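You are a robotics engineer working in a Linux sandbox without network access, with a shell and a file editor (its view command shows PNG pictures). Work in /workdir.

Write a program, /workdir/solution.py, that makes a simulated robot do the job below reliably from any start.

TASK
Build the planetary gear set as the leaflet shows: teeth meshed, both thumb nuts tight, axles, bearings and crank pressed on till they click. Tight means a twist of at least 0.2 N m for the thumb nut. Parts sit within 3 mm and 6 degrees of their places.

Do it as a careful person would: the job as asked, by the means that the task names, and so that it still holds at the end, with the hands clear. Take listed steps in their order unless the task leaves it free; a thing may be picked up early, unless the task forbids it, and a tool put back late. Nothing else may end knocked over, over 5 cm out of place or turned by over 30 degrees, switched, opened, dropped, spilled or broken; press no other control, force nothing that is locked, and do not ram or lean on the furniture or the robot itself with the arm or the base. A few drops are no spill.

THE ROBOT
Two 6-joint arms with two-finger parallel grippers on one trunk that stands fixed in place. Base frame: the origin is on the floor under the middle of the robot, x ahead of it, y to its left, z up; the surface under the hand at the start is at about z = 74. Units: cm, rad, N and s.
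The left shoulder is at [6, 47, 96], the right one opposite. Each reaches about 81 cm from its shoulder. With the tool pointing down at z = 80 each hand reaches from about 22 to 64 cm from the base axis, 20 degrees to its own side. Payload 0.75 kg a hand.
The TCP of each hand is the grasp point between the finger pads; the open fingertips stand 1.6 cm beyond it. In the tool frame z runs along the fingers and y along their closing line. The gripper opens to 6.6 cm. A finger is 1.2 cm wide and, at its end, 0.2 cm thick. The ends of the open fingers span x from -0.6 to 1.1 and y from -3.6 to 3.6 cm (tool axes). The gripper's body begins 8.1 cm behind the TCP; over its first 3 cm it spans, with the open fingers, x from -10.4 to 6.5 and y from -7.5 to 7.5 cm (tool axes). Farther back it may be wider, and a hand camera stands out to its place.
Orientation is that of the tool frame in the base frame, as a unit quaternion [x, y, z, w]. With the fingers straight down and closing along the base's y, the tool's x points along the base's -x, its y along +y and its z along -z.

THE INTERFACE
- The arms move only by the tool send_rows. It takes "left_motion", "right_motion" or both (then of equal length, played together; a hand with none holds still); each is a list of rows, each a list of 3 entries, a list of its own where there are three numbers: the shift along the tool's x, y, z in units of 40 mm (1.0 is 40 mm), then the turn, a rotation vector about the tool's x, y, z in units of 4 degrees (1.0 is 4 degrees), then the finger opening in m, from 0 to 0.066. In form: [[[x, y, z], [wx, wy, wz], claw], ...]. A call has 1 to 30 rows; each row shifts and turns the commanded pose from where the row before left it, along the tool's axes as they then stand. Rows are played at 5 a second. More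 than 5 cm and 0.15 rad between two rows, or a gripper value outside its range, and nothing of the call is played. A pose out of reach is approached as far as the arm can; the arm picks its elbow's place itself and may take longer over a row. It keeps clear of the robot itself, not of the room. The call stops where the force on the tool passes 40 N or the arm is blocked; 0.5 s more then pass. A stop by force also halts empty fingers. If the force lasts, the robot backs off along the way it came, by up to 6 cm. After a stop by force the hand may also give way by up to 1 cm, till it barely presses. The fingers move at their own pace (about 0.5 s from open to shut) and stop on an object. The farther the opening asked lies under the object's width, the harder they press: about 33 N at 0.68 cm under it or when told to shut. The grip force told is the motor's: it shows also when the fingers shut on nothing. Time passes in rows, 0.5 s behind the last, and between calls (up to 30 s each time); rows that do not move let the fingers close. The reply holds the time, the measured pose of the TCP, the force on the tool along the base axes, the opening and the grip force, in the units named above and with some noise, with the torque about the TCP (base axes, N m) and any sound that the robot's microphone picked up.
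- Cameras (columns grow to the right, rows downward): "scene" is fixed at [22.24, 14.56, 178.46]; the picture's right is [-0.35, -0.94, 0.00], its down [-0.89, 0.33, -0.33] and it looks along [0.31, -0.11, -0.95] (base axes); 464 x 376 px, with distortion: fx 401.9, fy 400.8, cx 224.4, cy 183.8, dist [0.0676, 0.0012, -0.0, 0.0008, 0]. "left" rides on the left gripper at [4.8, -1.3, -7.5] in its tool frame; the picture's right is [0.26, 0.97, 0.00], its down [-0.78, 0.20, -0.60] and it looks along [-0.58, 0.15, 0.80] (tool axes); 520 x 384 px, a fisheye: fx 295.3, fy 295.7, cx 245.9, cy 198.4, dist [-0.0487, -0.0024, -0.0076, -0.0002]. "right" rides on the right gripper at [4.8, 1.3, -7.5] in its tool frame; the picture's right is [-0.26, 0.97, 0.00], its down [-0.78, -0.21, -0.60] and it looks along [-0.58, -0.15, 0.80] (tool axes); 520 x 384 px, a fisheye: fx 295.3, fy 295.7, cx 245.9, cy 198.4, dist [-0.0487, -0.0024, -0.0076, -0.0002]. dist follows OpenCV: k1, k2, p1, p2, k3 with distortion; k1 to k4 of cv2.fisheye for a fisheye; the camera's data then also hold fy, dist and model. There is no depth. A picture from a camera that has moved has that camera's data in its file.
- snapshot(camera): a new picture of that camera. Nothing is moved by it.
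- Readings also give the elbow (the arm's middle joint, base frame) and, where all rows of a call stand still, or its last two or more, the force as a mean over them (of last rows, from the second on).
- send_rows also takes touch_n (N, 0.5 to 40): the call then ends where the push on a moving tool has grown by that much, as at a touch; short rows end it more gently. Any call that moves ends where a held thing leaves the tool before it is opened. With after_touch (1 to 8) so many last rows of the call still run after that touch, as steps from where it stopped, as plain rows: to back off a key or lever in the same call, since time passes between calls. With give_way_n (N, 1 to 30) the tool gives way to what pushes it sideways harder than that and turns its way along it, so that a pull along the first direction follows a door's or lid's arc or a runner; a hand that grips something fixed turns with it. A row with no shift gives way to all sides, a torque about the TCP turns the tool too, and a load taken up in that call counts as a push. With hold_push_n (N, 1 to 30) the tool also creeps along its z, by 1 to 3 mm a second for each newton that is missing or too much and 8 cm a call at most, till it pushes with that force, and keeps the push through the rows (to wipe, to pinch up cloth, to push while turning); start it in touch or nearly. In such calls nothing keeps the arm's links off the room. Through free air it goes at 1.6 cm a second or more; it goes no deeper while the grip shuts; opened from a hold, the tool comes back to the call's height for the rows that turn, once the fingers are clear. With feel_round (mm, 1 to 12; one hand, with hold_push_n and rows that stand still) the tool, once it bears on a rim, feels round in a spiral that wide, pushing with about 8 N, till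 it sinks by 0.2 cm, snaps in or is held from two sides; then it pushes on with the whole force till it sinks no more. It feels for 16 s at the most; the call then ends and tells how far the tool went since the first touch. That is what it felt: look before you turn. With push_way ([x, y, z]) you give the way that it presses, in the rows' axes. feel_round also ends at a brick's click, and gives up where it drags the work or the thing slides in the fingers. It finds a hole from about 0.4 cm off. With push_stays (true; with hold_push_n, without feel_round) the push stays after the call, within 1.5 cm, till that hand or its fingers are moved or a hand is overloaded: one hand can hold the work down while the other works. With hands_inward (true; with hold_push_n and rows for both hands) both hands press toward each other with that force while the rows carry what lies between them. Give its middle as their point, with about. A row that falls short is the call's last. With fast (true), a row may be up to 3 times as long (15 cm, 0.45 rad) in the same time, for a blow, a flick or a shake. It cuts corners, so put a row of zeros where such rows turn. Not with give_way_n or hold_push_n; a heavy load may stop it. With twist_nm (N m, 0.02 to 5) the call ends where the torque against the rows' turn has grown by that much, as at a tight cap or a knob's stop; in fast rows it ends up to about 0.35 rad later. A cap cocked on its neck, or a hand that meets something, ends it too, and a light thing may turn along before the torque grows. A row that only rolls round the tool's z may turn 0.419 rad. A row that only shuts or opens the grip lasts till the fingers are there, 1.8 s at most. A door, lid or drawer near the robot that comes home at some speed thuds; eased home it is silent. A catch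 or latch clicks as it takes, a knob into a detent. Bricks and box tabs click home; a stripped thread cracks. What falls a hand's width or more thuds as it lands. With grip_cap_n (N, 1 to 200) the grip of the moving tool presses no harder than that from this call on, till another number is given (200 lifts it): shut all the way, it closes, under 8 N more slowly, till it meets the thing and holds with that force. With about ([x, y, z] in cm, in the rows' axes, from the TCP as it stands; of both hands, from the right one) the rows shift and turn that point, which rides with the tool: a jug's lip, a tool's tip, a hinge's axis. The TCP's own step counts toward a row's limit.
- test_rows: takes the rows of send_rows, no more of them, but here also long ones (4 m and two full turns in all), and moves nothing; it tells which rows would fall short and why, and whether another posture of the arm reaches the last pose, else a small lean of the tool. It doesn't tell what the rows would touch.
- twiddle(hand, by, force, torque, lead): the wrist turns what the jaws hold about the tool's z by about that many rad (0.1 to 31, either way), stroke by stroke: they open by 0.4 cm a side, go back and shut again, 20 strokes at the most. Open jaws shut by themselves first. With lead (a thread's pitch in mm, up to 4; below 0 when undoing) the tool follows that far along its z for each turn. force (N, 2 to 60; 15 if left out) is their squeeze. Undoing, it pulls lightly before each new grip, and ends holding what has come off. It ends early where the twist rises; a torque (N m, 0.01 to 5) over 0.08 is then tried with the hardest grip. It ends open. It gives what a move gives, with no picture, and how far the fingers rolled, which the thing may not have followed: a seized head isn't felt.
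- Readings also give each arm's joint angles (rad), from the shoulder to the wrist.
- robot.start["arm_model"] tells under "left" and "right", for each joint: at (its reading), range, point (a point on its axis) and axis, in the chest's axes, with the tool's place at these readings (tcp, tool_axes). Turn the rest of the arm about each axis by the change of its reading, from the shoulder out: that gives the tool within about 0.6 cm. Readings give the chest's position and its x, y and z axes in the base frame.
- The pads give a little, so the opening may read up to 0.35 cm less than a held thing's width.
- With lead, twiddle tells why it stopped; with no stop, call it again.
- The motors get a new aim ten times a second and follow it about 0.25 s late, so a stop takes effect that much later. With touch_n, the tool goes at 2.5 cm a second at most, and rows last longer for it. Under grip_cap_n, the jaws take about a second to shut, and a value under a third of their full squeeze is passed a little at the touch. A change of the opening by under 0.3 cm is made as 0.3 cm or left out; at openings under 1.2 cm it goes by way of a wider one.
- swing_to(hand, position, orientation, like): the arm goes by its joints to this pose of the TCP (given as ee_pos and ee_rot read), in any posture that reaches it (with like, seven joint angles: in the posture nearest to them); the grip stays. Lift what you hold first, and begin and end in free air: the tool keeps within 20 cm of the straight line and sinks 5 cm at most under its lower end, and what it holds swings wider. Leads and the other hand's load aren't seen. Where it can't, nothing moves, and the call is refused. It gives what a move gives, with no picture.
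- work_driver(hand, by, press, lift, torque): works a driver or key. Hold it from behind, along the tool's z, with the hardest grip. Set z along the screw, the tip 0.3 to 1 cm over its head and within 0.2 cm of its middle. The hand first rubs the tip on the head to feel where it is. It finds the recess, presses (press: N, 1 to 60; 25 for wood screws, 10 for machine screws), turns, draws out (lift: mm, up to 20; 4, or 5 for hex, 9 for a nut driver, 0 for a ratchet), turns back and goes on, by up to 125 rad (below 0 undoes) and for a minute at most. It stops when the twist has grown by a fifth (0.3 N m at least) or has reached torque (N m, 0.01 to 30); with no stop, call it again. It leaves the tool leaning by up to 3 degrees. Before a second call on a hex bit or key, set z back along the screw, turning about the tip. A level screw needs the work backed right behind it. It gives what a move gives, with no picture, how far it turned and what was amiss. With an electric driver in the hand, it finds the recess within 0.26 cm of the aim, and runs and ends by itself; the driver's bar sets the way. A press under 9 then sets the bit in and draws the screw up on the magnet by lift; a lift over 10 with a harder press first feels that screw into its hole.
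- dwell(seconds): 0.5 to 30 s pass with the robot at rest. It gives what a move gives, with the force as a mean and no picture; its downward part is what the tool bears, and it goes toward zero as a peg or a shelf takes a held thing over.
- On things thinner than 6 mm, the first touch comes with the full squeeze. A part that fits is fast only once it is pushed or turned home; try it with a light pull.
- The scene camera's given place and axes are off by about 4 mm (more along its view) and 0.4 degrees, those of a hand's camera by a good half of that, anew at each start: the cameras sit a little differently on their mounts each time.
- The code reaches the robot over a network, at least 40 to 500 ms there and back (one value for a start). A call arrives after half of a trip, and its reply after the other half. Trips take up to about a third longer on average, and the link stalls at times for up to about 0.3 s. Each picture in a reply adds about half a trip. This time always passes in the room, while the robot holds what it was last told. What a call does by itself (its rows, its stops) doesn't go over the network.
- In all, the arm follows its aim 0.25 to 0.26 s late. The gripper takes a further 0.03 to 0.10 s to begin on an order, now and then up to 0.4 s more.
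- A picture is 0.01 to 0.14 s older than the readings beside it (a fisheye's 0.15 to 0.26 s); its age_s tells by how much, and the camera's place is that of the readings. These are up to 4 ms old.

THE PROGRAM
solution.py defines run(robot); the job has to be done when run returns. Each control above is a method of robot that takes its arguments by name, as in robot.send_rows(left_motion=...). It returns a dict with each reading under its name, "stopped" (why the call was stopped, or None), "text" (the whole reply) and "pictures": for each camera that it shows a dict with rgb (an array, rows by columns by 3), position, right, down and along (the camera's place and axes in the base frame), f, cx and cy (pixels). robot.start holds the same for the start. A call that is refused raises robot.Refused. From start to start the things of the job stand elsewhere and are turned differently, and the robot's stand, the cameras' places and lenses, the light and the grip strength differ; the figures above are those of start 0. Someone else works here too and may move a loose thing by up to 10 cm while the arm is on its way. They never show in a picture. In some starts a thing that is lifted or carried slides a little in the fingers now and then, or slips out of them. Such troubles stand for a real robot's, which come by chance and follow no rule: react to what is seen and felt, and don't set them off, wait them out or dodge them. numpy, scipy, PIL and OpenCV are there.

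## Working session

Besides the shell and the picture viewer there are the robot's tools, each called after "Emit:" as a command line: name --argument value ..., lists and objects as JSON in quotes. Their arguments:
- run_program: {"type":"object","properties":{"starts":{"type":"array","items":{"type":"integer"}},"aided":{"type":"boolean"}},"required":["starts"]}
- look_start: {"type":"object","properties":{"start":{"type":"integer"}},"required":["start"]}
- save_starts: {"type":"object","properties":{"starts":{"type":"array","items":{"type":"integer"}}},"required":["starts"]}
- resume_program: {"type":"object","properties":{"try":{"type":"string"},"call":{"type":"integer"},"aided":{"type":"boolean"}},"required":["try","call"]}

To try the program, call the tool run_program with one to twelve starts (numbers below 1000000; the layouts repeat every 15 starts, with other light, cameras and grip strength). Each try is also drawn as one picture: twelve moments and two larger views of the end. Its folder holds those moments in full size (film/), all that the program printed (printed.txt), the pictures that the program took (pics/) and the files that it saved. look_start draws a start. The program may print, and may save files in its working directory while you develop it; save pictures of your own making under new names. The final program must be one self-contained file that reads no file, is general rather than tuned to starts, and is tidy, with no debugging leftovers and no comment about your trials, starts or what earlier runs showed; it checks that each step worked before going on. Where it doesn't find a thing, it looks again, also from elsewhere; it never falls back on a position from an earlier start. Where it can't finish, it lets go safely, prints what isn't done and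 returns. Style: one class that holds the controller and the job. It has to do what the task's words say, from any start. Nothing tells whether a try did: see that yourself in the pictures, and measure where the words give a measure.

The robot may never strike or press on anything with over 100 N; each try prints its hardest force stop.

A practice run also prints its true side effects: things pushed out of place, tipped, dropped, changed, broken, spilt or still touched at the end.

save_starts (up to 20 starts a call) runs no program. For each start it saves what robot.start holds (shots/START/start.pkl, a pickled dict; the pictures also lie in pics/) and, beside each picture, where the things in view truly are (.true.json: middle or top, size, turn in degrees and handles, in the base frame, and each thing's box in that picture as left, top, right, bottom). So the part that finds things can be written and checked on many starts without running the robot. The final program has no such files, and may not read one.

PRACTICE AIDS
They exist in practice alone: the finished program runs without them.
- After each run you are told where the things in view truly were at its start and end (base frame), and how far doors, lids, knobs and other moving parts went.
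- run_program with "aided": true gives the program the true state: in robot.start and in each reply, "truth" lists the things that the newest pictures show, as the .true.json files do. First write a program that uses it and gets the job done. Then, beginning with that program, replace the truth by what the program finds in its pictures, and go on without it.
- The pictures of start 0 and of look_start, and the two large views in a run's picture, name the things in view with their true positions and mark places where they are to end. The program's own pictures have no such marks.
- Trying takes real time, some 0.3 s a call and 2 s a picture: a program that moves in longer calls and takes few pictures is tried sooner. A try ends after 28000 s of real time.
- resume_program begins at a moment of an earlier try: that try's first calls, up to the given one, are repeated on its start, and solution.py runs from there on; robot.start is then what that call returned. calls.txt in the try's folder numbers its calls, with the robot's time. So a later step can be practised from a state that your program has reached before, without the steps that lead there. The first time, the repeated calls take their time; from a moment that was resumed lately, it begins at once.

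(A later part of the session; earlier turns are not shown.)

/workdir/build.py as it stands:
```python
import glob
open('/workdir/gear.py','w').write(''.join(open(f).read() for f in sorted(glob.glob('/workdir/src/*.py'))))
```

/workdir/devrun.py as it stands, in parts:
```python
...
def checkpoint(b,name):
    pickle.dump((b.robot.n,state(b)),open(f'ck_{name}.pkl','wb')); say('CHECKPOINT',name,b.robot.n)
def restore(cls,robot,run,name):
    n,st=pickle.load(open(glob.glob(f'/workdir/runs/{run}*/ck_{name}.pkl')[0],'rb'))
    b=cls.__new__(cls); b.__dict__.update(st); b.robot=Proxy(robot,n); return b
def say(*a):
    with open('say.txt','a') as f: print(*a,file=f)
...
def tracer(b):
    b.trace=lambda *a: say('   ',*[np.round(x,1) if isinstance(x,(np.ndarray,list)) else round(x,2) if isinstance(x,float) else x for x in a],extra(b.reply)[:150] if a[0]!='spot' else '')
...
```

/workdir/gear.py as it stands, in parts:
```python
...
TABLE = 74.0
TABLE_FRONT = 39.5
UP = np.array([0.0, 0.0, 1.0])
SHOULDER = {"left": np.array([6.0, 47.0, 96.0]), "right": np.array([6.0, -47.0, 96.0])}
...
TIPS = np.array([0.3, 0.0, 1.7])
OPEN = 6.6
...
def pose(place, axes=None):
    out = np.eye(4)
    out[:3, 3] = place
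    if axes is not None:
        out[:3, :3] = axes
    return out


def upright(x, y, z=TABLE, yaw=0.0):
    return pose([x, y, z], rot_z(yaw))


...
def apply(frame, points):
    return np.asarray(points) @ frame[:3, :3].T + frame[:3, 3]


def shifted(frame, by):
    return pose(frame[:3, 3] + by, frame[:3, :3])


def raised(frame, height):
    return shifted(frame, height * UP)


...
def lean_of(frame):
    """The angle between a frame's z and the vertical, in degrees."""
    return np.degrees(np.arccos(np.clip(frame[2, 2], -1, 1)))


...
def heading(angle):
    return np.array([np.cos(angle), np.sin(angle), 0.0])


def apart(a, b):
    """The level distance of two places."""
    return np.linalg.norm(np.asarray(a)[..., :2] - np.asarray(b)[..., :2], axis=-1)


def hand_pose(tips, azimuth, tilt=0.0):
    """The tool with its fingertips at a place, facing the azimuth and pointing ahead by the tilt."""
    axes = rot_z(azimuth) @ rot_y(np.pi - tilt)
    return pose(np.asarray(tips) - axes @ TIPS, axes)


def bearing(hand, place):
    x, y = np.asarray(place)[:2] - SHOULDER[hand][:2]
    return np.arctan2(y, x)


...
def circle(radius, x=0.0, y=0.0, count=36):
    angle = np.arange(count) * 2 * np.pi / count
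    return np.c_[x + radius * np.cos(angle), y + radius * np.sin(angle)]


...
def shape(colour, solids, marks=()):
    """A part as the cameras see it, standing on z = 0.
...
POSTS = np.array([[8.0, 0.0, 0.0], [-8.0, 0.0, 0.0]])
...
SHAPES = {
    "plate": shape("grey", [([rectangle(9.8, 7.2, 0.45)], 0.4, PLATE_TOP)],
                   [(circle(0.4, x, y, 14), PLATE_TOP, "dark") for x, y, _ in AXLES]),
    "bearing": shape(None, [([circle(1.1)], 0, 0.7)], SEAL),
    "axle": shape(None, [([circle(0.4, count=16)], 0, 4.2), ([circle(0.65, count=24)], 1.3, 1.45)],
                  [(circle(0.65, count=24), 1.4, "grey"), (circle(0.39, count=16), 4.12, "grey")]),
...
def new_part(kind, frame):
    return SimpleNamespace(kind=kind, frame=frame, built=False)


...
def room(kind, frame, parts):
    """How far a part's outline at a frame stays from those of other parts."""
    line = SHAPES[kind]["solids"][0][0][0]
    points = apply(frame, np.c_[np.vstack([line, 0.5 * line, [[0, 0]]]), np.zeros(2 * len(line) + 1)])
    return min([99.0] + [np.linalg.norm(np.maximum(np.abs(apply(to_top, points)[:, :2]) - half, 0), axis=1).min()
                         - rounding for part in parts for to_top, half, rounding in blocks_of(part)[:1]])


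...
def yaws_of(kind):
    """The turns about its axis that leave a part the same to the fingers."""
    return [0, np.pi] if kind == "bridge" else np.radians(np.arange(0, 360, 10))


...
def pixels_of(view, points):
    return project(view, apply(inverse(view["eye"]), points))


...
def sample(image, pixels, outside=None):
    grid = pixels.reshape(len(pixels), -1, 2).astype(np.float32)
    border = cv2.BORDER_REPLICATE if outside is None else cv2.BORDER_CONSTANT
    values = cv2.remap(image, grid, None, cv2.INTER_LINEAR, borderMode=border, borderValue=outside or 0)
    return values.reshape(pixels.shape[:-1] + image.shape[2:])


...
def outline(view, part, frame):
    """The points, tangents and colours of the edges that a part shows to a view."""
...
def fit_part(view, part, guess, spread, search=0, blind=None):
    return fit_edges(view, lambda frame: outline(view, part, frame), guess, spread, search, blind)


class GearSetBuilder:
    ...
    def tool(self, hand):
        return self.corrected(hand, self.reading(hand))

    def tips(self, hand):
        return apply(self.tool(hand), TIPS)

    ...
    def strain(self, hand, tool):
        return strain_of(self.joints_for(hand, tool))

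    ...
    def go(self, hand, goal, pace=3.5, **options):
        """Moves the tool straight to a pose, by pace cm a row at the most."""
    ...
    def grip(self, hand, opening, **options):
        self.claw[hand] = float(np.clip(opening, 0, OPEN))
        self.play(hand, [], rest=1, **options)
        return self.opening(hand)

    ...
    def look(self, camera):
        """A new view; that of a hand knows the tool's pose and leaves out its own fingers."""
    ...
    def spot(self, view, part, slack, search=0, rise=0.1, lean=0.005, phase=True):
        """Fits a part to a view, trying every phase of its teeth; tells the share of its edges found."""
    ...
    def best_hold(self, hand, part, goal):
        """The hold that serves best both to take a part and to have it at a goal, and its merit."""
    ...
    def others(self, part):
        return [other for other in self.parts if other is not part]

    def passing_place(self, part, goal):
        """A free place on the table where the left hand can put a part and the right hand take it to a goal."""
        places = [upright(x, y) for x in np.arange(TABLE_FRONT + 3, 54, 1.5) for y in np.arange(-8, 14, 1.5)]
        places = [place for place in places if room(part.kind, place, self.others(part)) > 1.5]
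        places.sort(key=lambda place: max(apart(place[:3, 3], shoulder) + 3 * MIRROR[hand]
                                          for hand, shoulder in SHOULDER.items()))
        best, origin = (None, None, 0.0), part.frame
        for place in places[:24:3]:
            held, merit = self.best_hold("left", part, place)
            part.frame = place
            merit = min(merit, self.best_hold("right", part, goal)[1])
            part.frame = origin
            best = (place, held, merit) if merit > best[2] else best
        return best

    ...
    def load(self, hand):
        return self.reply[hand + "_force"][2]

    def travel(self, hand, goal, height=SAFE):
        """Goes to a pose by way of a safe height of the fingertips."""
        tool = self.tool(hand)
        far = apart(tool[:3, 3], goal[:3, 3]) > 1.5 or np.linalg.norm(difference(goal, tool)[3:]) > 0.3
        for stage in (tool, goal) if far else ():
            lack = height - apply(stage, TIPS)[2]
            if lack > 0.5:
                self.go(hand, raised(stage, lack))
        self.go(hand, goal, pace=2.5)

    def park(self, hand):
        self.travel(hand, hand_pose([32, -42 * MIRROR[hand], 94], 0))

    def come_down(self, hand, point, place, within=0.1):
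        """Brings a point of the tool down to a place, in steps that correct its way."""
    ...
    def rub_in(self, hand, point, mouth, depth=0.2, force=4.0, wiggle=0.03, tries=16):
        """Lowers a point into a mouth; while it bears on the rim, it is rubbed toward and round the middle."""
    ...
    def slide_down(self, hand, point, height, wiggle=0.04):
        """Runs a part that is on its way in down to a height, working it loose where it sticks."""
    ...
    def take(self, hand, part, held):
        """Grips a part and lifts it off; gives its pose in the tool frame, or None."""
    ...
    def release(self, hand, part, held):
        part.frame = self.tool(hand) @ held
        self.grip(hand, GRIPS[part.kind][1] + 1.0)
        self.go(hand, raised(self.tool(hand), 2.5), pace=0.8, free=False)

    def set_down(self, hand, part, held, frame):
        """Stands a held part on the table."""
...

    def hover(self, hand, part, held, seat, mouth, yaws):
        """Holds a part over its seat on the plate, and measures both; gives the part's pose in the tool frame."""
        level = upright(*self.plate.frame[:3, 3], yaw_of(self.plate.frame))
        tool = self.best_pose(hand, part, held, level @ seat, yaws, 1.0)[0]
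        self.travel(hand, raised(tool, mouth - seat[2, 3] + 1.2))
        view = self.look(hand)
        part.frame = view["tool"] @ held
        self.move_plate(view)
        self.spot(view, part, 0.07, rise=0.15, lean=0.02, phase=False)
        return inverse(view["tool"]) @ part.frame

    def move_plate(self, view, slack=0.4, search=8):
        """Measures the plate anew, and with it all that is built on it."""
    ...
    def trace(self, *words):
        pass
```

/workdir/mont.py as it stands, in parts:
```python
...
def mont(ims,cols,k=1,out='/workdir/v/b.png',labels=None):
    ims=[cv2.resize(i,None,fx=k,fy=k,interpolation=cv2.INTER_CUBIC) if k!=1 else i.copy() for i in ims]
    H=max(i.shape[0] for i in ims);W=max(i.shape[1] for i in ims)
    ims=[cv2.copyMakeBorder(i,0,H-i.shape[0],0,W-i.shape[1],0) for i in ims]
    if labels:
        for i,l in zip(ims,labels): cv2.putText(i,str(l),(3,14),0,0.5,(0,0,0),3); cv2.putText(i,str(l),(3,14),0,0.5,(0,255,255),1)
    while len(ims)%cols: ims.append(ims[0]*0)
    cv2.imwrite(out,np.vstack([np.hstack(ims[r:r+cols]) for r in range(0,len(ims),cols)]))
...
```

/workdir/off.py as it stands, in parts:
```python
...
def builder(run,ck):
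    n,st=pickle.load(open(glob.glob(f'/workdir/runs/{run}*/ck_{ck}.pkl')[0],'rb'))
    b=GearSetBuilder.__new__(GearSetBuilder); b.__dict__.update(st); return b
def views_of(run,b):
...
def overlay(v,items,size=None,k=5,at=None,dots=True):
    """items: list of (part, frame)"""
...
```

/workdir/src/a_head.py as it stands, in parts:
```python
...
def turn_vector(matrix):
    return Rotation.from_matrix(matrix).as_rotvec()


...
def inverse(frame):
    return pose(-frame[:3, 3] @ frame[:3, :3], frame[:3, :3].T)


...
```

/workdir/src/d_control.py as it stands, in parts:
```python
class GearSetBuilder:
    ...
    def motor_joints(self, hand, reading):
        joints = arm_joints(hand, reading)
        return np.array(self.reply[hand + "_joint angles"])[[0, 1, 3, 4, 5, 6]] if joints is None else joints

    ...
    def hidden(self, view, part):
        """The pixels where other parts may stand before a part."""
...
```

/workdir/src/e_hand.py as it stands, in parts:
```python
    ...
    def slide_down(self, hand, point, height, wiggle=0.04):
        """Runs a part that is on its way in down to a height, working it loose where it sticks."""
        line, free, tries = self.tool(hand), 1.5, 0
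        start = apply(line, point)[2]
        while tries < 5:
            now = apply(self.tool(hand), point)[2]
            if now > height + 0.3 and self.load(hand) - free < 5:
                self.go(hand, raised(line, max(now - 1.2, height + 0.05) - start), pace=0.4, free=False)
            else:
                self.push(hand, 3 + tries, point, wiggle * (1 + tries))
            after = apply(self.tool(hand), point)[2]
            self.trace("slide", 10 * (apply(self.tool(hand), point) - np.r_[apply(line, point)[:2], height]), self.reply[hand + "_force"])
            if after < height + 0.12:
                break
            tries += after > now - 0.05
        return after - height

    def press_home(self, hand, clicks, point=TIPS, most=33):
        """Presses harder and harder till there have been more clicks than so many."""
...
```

```bash
cd /workdir && python3 - <<'E'
s=open('src/e_hand.py').read()
s=s.replace('''        places = [upright(x, y) for x in np.arange(TABLE_FRONT + 3, 54, 1.5) for y in np.arange(-8, 14, 1.5)]
''','''        places = [upright(x, y) for x in np.arange(TABLE_FRONT + 3, 54, 1.5) for y in np.arange(-8, 14, 1.5)]
''')
s=s.replace('''    def hover(''','''    def draw_nearer(self, hand, part):
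        """Hooks the fingertips into the bridge's pocket and draws it toward the shoulder, into the hand's reach."""
        start = part.frame[:3, 3]
        azimuth = bearing(hand, start)
        way = apart(start, SHOULDER[hand]) - 50
        shifts = [-way * heading(azimuth + turned) for turned in (0, -0.25, 0.25, -0.5, 0.5)]
        shift = max(shifts, key=lambda shift: min(2, *(room(part.kind, shifted(part.frame, share * shift),
                                                            self.others(part)) for share in (0.25, 0.5, 0.75, 1))))
        tilt = min(np.radians(np.arange(20, 47, 2)),
                   key=lambda tilt: 3 * tilt + self.strain(hand, hand_pose(start + 0.5 * UP, azimuth, tilt)))
        self.claw[hand] = OPEN
        for above, slack, search in ((7.0, 1.0, 24), (2.5, 0.4, 8)):
            back = 0.5 * (above - 2.5) * heading(azimuth)
            self.travel(hand, hand_pose(part.frame[:3, 3] + above * UP - back, azimuth, tilt))
            if not self.spot(self.look(hand), part, slack, search):
                return False
        self.grip(hand, 0)
        self.come_down(hand, TIPS, part.frame[:3, 3] + 0.75 * UP + 0.25 * heading(azimuth))
        self.trace("hook", self.tips(hand) - part.frame[:3, 3], self.reply[hand + "_force"])
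        low = hand_pose(np.r_[self.tips(hand)[:2], TABLE + 0.7], azimuth, tilt)
        for share in (0.1, 0.4, 0.7, 1.0):
            self.go(hand, shifted(low, share * shift), pace=0.8)
            self.trace("draw", self.tips(hand), self.reply[hand + "_force"])
        self.go(hand, raised(self.tool(hand), 3), pace=1)
        part.frame = shifted(part.frame, shift * (1 - 0.5 / way))
        return True

    def hover(''')
s=s.replace('''            lack = height - apply(stage, TIPS)[2]
            if lack > 0.5:
                self.go(hand, raised(stage, lack))''','''            lack = height - apply(stage, TIPS)[2]
            if lack > 0.5:
                stage = raised(stage, lack)
                while self.strain(hand, stage) > 1.5 and apart(stage[:3, 3], SHOULDER[hand]) > 45:
                    stage = shifted(stage, -0.5 * heading(bearing(hand, stage[:3, 3])))
                self.go(hand, stage)''')
open('src/e_hand.py','w').write(s)
E
python3 build.py
cat > solution.py <<'E'
import sys; sys.path.insert(0,'/workdir')
from gear import *
from devrun import *
def run(robot):
    b=restore(GearSetBuilder,robot,'021','sun'); tracer(b); of=lambda k:[p for p in b.parts if p.kind==k and not p.built]
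    SHAPES['plate']['marks']=[]; h='right'
    b.parts+=[new_part('nut',upright(41.4,-30)),new_part('nut',upright(39.1,-37)),new_part('crank',upright(41.1,-43.8)),new_part('knob',upright(48.1,-37.5))]
    for k,p in enumerate(of('sleeve')):
        seat=pose(POSTS[k]+[0,0,1.8]); held,merit=b.best_hold(h,p,b.plate.frame@seat); say('sleeve',merit,lean_of(held))
        held=b.take(h,p,held); held=b.hover(h,p,held,seat,7.8,yaws_of(p.kind)); pt=held[:3,3]; say(pt); c=apply(b.plate.frame,POSTS[k]+[0,0,7.8])
        say(b.rub_in(h,pt,c,depth=.3)); say(b.slide_down(h,pt,c[2]-6)); b.release(h,p,held); p.built=True; b.go(h,raised(b.tool(h),4)); b.look(h)
    b.park(h); checkpoint(b,'sleeves')
    p=of('bridge')[0]; seat=pose([0,0,5.2]); say(b.draw_nearer('left',p))
    goal,held,merit=b.passing_place(p,b.plate.frame@seat); say(p.kind,goal[:3,3],merit,lean_of(held),held[:3,3])
    held=b.take('left',p,held); b.set_down('left',p,held,goal); b.park('left'); checkpoint(b,'barpassed')
    held,merit=b.best_hold(h,p,b.plate.frame@seat); say('bridge',merit,lean_of(held))
    held=b.take(h,p,held); held=b.hover(h,p,held,seat,8.7,yaws_of(p.kind)); pt=held[:3,3]; say(pt)
    checkpoint(b,'barheld'); b.held=held; checkpoint(b,'barheld'); b.look('scene')
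E
```

```text
(no output)
```

Emit:
resume_program --try "021_start2" --call 531

```text
start 2: the program crashed; ended at 1084 s after 46 calls; force stops 0; side effects: none; picture: runs/022_start2/film.png
truly, at the start (base frame, cm): gear set base middle [50.0, -13.8, 77.9], turned -110.0 degrees; planet gear middle [37.4, 21.2, 75.3], turned -95.0 degrees; planet gear middle [45.0, 30.6, 75.3], turned -100.0 degrees; planet gear middle [47.0, 20.1, 75.3], turned -78.0 degrees; planet gear middle [52.9, 29.1, 75.3], turned -85.0 degrees; ring gear middle [49.7, 7.8, 74.7], turned -100.0 degrees; sun gear middle [61.5, -37.0, 78.5], turned -102.0 degrees; bridge bar middle [64.1, 15.4, 74.5], turned -81.0 degrees; spacer sleeve middle [63.4, -18.9, 75.7], turned -90.0 degrees; spacer sleeve middle [52.9, -38.1, 75.7], turned -95.0 degrees; shaft collar middle [46.3, -31.9, 74.5], turned -112.0 degrees; planet axle middle [66.3, -36.5, 76.3], turned -102.0 degrees; planet axle middle [65.4, -40.6, 76.3], turned -102.0 degrees; planet axle middle [64.6, -44.7, 76.3], turned -102.0 degrees; planet axle middle [63.8, -48.8, 76.3], turned -102.0 degrees; ball bearing middle [60.3, -42.9, 76.5], turned -102.0 degrees
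truly, at the end (base frame, cm): gear set base middle [50.1, -13.8, 77.9], turned -109.0 degrees; planet gear middle [48.9, -17.2, 77.2], turned -128.0 degrees; planet gear middle [51.3, -10.4, 77.2], turned -156.0 degrees; planet gear middle [53.5, -15.0, 77.2], turned -96.0 degrees; planet gear middle [46.7, -12.6, 77.2], turned -127.0 degrees; ring gear middle [50.1, -13.8, 76.5], turned -104.0 degrees; sun gear middle [50.1, -13.8, 79.0], turned -125.0 degrees; bridge bar middle [64.1, 15.4, 74.5], turned -81.0 degrees; spacer sleeve middle [47.4, -21.4, 77.5], turned -112.0 degrees; spacer sleeve middle [55.8, -32.4, 75.7], turned -95.0 degrees; shaft collar middle [46.3, -31.9, 74.5], turned -112.0 degrees; planet axle middle [53.5, -15.0, 76.7], turned -29.0 degrees; planet axle middle [51.3, -10.4, 76.7], turned -60.0 degrees; ball bearing middle [50.1, -13.8, 75.6], turned -60.0 degrees; thumb nut middle [41.7, -29.9, 74.7], turned -113.0 degrees; ball bearing middle [59.2, -47.9, 76.5], turned -100.0 degrees
Traceback (most recent call last):
  File "solution.py", line 10, in run
    held=b.take(h,p,held); held=b.hover(h,p,held,seat,7.8,yaws_of(p.kind)); pt=held[:3,3]; say(pt); c=apply(b.plate.frame,POSTS[k]+[0,0,7.8])
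                                ~~~~~~~^^^^^^^^^^^^^^^^^^^^^^^^^^^^^^^^^^^
  File "/workdir/gear.py", line 975, in hover
    tool = self.best_pose(hand, part, held, level @ seat, yaws, 1.0)[0]
           ~~~~~~~~~~~~~~^^^^^^^^^^^^^^^^^^^^^^^^^^^^^^^^^^^^^^^^^^^
  File "/workdir/gear.py", line 792, in best_pose
    tool = frame @ upright(0, 0, 0, yaw) @ inverse(held)
                                           ~~~~~~~^^^^^^
  File "/workdir/gear.py", line 65, in inverse
    return pose(-frame[:3, 3] @ frame[:3, :3], frame[:3, :3].T)
                 ~~~~~^^^^^^^
TypeError: 'NoneType' object is not subscriptable
```

```bash
cd /workdir && cat runs/022_start2/say.txt; python3 mont.py 022 4 0.7 '1:17'
```

```text
sleeve 6.082629584728192 156.0
    spot sleeve 0.92 88 [-5.7 -1.5  0.2] [0.  0.1 0. ] 
    spot sleeve 0.71 68 [-1.3 -1.3  1.3] [ 0.1  0.1 -0. ] 
    gripped [-0.   1.2 -0.9] 1.61 
    spot plate 0.96 51 [-2.5 -0.5  1.4] [ 0.  -0.1  0.1] 
    spot sleeve 0.73 47 [-0.9  0.2  1.2] [ 0.2 -1.6  0. ] 
[1.14 0.02 3.46]
    rub [-2.  -1.5  4. ] [-0.1 -0.7  0.5] 
    rub [-1.7 -0.5  1. ] [-1.1 -1.3  1. ] 
    rub [ 0.2 -0.4 -0.8] [-2.3 -1.4  2. ] 
    rub [-0.1 -0.4 -4.3] [-1.4 -1.5  1.5] 
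True
    slide [-0.3 -0.5 45.9] [-3.5 -1.1  6.9] 
    slide [-1.4 -1.  43.3] [1.2 1.4 0.2] 
    slide [-0.6 -0.8 31.8] [-1.1  0.4  1.9] 
    slide [-1.2 -0.9 20.5] [-1.9 -0.2  2.1] 
    slide [-1.4 -1.   8.6] [-0.7 -1.3  2.3] 
    slide [-1.3 -1.1  2.3] [-6.4 -3.  12.9] 
    slide [-1.7 -1.3  2.4] [0.5 0.1 5.1] 
    slide [-1.9 -1.4  2.3] [0.  1.4 4.8] 
    slide [-2.3 -1.8  2.2] [0.6 0.7 6.4] 
    slide [-2.6 -2.1  1.9] [1.4 2.5 3.6] 
    slide [-2.9 -2.3  1.7] [1.5 0.9 6.9] 
0.16755966242752152
sleeve 6.801408133507012 164.0
    spot sleeve 0.99 95 [-6.7 -1.8  1. ] [ 0.2  0.2 -0. ] 
    spot sleeve 0.06 6 [-1.3 -0.9  1.4] [ 0.1 -0.   0. ] 
7
```

```bash
cd /workdir && python3 mont.py 022 3 0.9 '1:7'
```

```text
7
```

View /workdir/v/b.png

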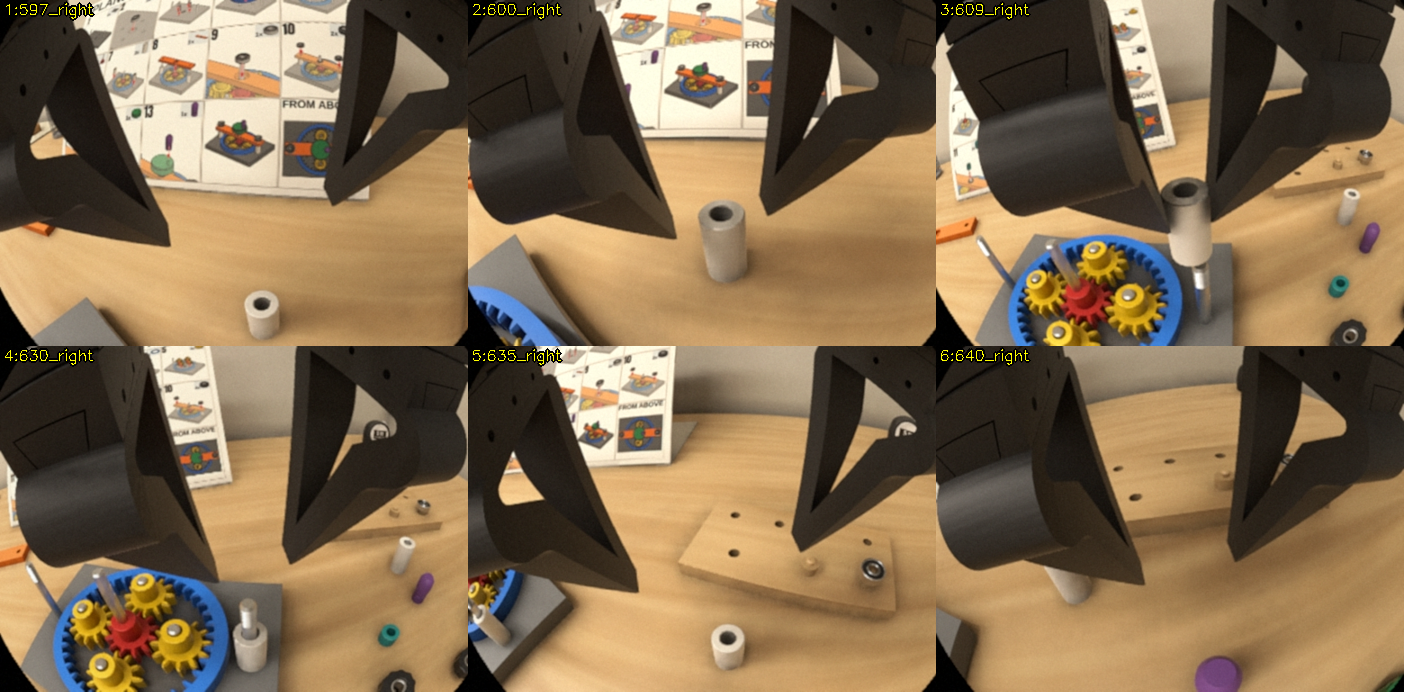

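```bash
cd /workdir
python3 - <<'E'
s=open('src/e_hand.py').read()
s=s.replace('''            if after < height + 0.12:
                break
            tries += after > now - 0.05
''','''            tries += after > now - 0.05
            if after < height + (0.35 if tries else 0.12):
                break
''')
open('src/e_hand.py','w').write(s)
s=open('solution.py').read()
s=s.replace("held=b.take(h,p,held); held=b.hover(h,p,held,seat,7.8","""got=b.take(h,p,held)
        if got is None: p.frame=upright(55.2,-32.5); got=b.take(h,p,b.best_hold(h,p,b.plate.frame@seat)[0])
        held=got; held=b.hover(h,p,held,seat,7.8""")
open('solution.py','w').write(s)
E
python3 build.py
```

```text
(no output)
```

Emit:
resume_program --try "021_start2" --call 531

```text
start 2: the program crashed; ended at 1088 s after 48 calls; force stops 0; side effects: pg spacer0 is still touched; picture: runs/023_start2/film.png
truly, at the start (base frame, cm): gear set base middle [50.0, -13.8, 77.9], turned -110.0 degrees; planet gear middle [37.4, 21.2, 75.3], turned -95.0 degrees; planet gear middle [45.0, 30.6, 75.3], turned -100.0 degrees; planet gear middle [47.0, 20.1, 75.3], turned -78.0 degrees; planet gear middle [52.9, 29.1, 75.3], turned -85.0 degrees; ring gear middle [49.7, 7.8, 74.7], turned -100.0 degrees; sun gear middle [61.5, -37.0, 78.5], turned -102.0 degrees; bridge bar middle [64.1, 15.4, 74.5], turned -81.0 degrees; spacer sleeve middle [63.4, -18.9, 75.7], turned -90.0 degrees; spacer sleeve middle [52.9, -38.1, 75.7], turned -95.0 degrees; shaft collar middle [46.3, -31.9, 74.5], turned -112.0 degrees; planet axle middle [66.3, -36.5, 76.3], turned -102.0 degrees; planet axle middle [65.4, -40.6, 76.3], turned -102.0 degrees; planet axle middle [64.6, -44.7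, 76.3], turned -102.0 degrees; planet axle middle [63.8, -48.8, 76.3], turned -102.0 degrees; ball bearing middle [60.3, -42.9, 76.5], turned -102.0 degrees
truly, at the end (base frame, cm): gear set base middle [50.1, -13.8, 77.9], turned -109.0 degrees; planet gear middle [48.9, -17.2, 77.2], turned -123.0 degrees; planet gear middle [51.3, -10.4, 77.2], turned -156.0 degrees; planet gear middle [53.5, -14.9, 77.2], turned -95.0 degrees; planet gear middle [46.7, -12.6, 77.2], turned -127.0 degrees; ring gear middle [50.2, -13.7, 76.5], turned -104.0 degrees; sun gear middle [50.1, -13.8, 79.0], turned -125.0 degrees; bridge bar middle [64.1, 15.4, 74.5], turned -81.0 degrees; spacer sleeve middle [47.6, -19.8, 79.0], turned -43.0 degrees; spacer sleeve middle [52.9, -38.1, 75.7], turned -95.0 degrees; planet axle middle [51.3, -10.4, 76.7], turned -60.0 degrees; ball bearing middle [59.2, -47.9, 76.5], turned -100.0 degrees; crank wheel middle [41.4, -43.7, 75.2], turned -84.0 degrees; crank grip middle [48.5, -37.4, 75.4], turned -75.0 degrees; axle holder middle [62.4, -42.3, 75.3], turned -100.0 degrees; leaflet middle [85.6, -4.0, 87.3], turned -86.0 degrees
Traceback (most recent call last):
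  File "solution.py", line 13, in run
    say(b.rub_in(h,pt,c,depth=.3)); say(b.slide_down(h,pt,c[2]-6)); b.release(h,p,held); p.built=True; b.go(h,raised(b.tool(h),4)); b.look(h)
                                        ~~~~~~~~~~~~^^^^^^^^^^^^^
  File "/workdir/gear.py", line 889, in slide_down
    self.push(hand, 3 + tries, point, wiggle * (1 + tries))
    ~~~~~~~~~^^^^^^^^^^^^^^^^^^^^^^^^^^^^^^^^^^^^^^^^^^^^^^
  File "/workdir/gear.py", line 704, in push
    self.play(hand, [arm_pose(hand, joints) for joints in path])
    ~~~~~~~~~^^^^^^^^^^^^^^^^^^^^^^^^^^^^^^^^^^^^^^^^^^^^^^^^^^^
  File "/workdir/gear.py", line 628, in play
    reply = self.robot.send_rows(**{hand + "_motion": rows}, **options)
  File "/workdir/devrun.py", line 9, in call
    try: r=getattr(s.r,name)(**kw)
           ~~~~~~~~~~~~~~~~~^^^^^^
Refused: row 3 steps farther than a row can; nothing moved
```

```bash
cd /workdir && tail -n +18 runs/023_start2/say.txt; python3 mont.py 023 4 0.7 ' -12:'
```

```text
    rub [0.4 0.8 0.3] [ 1.2 -0.2  7.2] 
    rub [-0.7  1.   0.2] [1.8 0.1 7.6] 
    rub [-1.1  1.1  0.2] [0.3 0.8 6.3] 
    rub [-0.4  0.8  0.2] [-3.5  0.4  8.8] 
    rub [1.5 0.5 0.3] [ 0.6 -0.2  6.4] 
    rub [1.3 0.6 0.2] [0.2 0.3 6.5] 
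    rub [-0.3  0.4  0.2] [0.6 0.2 8. ] 
    rub [-0.6  0.4  0.1] [1.8 2.3 8.5] 
    rub [-1.3  0.3  0.2] [-0.6  1.   8.1] 
    rub [-0.1 -0.4  0.2] [-1.5  0.1 10.5] 
False
    slide [ 0.   0.3 60.3] [-2.2 -1.4  5.9] 
    slide [ 3.1  5.2 58.5] [-3.3 -1.3 15.8] 
    slide [ 3.3  6.1 58.4] [-0.1 -1.1  6.5] 
    slide [ 2.9  6.4 58.4] [ 0.5 -0.3  9.2] 
    slide [ 2.5  6.7 58.3] [-0.6 -1.4  8.5] 
    slide [-4.1 10.  51. ] [0.7 2.2 1. ] 
    slide [-4.7  9.2 39.3] [-0.9  3.7  2.1] 
    slide [-3.2 10.  28.4] [1.7 2.9 2.7] 
    slide [-3.1  9.6 19. ] [0.6 3.6 4.6] 
    slide [-1.2  9.8 14.8] [-4.4 -1.1 14. ] 
4
```

```bash
cd /workdir && head -n 18 runs/023_start2/say.txt; cat > t1.py <<'E'
from off import *
b=builder('021','sun'); SHAPES['plate']['marks']=[]
ims=[]
for run in ('022','023'):
    V=views_of(run,b); p=[q for q in b.parts if q.kind=='sleeve'][0]
    v=V[1](); f=fit_part(v,SHAPES['sleeve'],upright(62.7,-19.15),(.4,.4,.1,.005,.005,1e-4),8)[0]; print(f[:3,3]); ims.append(overlay(v,[(SHAPES['sleeve'],f)],size=60))
    v=V[2]()
    ims.append(cv2.resize(cv2.rotate(np.ascontiguousarray(v['raw'][...,::-1]),cv2.ROTATE_180)[170:380,170:380],None,fx=2.5,fy=2.5,interpolation=cv2.INTER_CUBIC))
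mont(ims,2)
E
python3 t1.py
```

```text
sleeve 6.082629584728192 156.0
    spot sleeve 0.92 88 [-5.7 -1.4  0.2] [0.1 0.2 0. ] 
    spot sleeve 0.73 70 [-1.1 -1.3  1. ] [ 0.1  0.2 -0. ] 
    gripped [1.  0.8 1.1] 1.61 
    spot plate 0.97 57 [1.9 3.7 0.9] [-0.6  0.3 -0.4] 
    spot sleeve 0.95 60 [-0.3 -0.8  0.2] [-0.3  0.2  0. ] 
[0.99 0.   3.39]
    rub [-1.2  1.1  3.6] [ 0.6 -0.7  0.9] 
    rub [-0.2  0.9  0.6] [-1.7 -1.4  1.9] 
    rub [1.1 0.2 0.6] [-1.7 -0.3  3.6] 
    rub [0.8 0.1 0.5] [-0.5 -0.4  4.8] 
    rub [-0.   0.   0.5] [-0.5 -0.9  5. ] 
    rub [ 0.5 -0.4  0.4] [-3.1 -1.   8.6] 
    rub [ 0.3 -0.5  0.5] [0.2 0.6 4.7] 
    rub [ 0.2 -0.3  0.4] [ 0.1 -0.5  6.9] 
    rub [ 0.4 -0.1  0.4] [-0.6 -0.9  7.2] 
    rub [0.9 0.3 0.3] [ 0.3 -0.7  6.3] 
    rub [0.4 0.8 0.3] [ 1.2 -0.2  7.2] 
[ 62.7  -19.17  74.15]
[ 62.72 -19.17  74.13]
```

View /workdir/v/b.png

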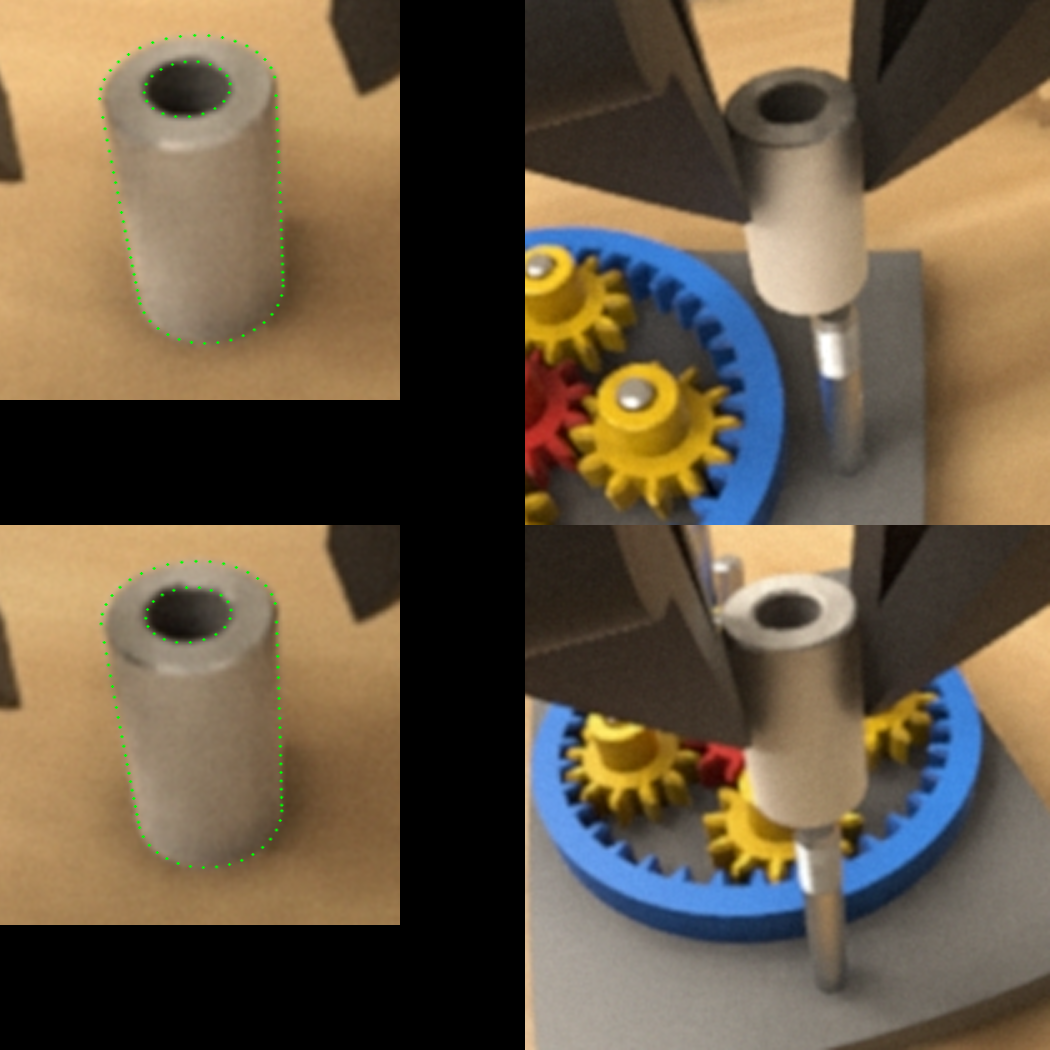

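```bash
cd /workdir && cat > t1.py <<'E'
from off import *
SHAPES['plate']['marks']=[]
ims=[]
for run in ('022','023'):
    b=builder('021','sun'); b.trace=lambda *a: print(*a)
    V=views_of(run,b); p=[q for q in b.parts if q.kind=='sleeve'][0]
    v=V[1](); b.spot(v,p:=[q for q in b.parts if q.kind=='sleeve'][0],1,24) if 0 else None
    v=V[2](); held=inverse(hand_pose([0,0,1.9+.12],0,np.radians(24))); held[:3,3]=[1.05,0,3.42]
    p.frame=v['tool']@held
    print(np.degrees(b.motor_joints('right',v['reading'])), b.plate.frame[:3,3], np.degrees(turn_vector(b.plate.frame[:3,:3])))
    b.move_plate(v)
    im=np.ascontiguousarray(v['raw'][...,::-1]).copy(); im=cv2.resize(im,None,fx=2,fy=2,interpolation=cv2.INTER_CUBIC)
    P,T,C=outline(v,SHAPES['plate'],b.plate.frame); bl=cv2.dilate(v['blind']|b.hidden(v,b.plate),np.ones((5,5),np.uint8))
    pix=pixels_of(v,apply(b.plate.frame,P))
    for u,ok in zip(pix,sample(bl,pix,255)==0):
        if np.abs(u).max()<2000: cv2.circle(im,(int((u[0]*2+.5)*16),int((u[1]*2+.5)*16)),24,(0,255,0) if ok else (0,0,255),-1,cv2.LINE_AA,4)
    for x in (8,-8):
        for z in (1.8,7.8):
            for u in pixels_of(v,apply(b.plate.frame,np.c_[circle(.4,x,0,12),np.full(12,z)])): cv2.circle(im,(int((u[0]*2+.5)*16),int((u[1]*2+.5)*16)),16,(255,0,255),-1,cv2.LINE_AA,4)
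    ims.append(cv2.rotate(im,cv2.ROTATE_180)[250:])
mont(ims,1)
E
python3 t1.py
```

```text
[ 38.1   21.19 103.42 -22.92  36.43  52.84] [ 49.61 -13.98  74.02] [  -0.17    0.43 -110.14]
spot plate 0.9622641509433962 51 [-2.45 -0.45  1.35] [ 0.03 -0.05  0.06]
[ 24.25  21.84 102.38  27.76  38.85 -66.07] [ 49.61 -13.98  74.02] [  -0.17    0.43 -110.14]
spot plate 0.9516129032258065 59 [1.86 3.62 0.61] [-0.83  0.49 -0.42]
```

View /workdir/v/b.png

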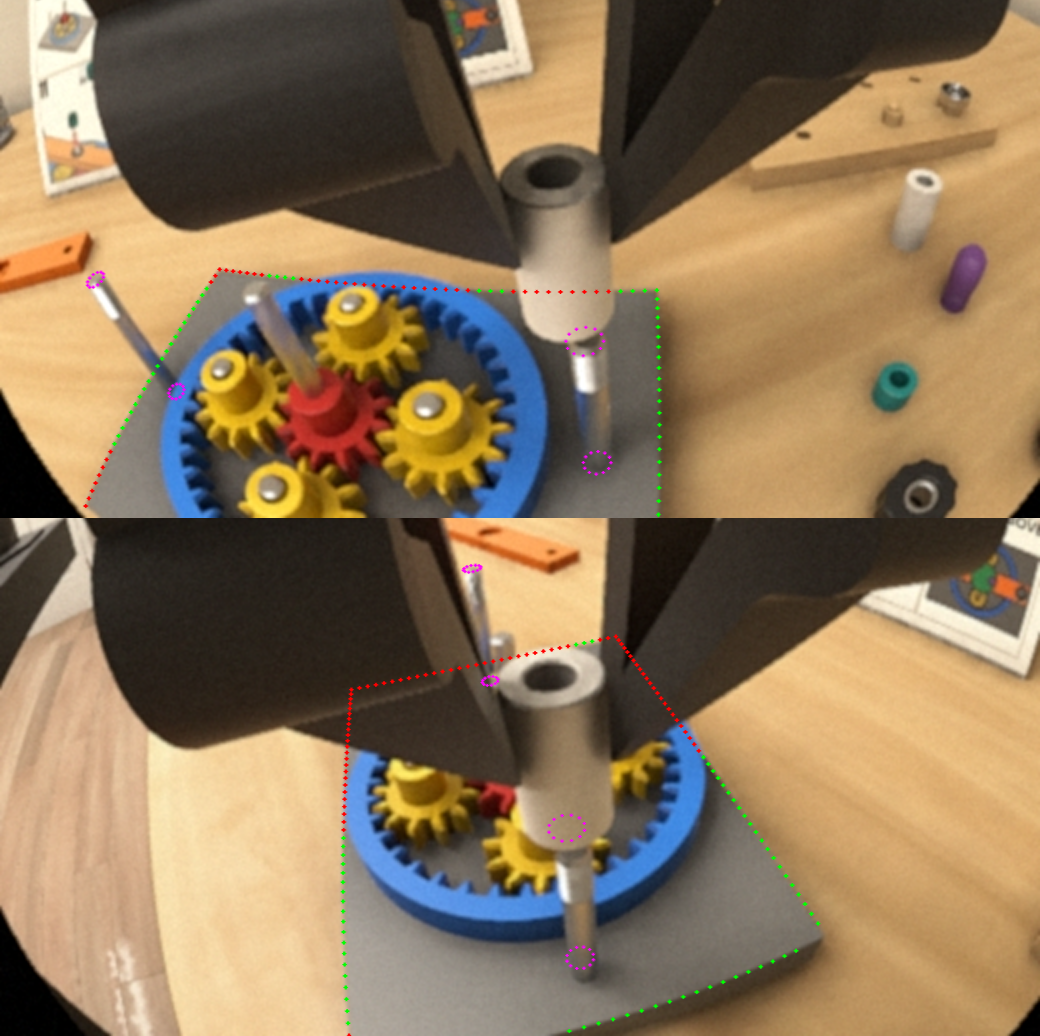

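```bash
cd /workdir && cat > t2.py <<'E'
import cv2,json,glob,numpy as np
from mont import mont
ims=[];lab=[]
for s in sorted(int(x.split('/')[-1]) for x in glob.glob('shots/*')):
    if s in (5,28): continue
    best=None
    for cam in ('left','right'):
        d=json.load(open(f'shots/{s}/pics/000_{cam}.true.json')); d=d if isinstance(d,list) else d['things']
        for t in d:
            if t['name']=='gear set base':
                x0,y0,x1,y1=t['box']; a=(x1-x0)*(y1-y0)
                if best is None or a>best[0]: best=(a,cam,t['box'])
    if best:
        im=cv2.imread(f'shots/{s}/pics/000_{best[1]}.png'); x0,y0,x1,y1=best[2]; c=im[max(y0-8,0):y1+8,max(x0-8,0):x1+8]
        k=min(240/c.shape[1],200/c.shape[0]); ims.append(cv2.rotate(cv2.resize(c,None,fx=k,fy=k,interpolation=cv2.INTER_CUBIC),cv2.ROTATE_180)); lab.append(s)
mont(ims,6,labels=lab)
E
python3 t2.py
```

```text
(no output)
```

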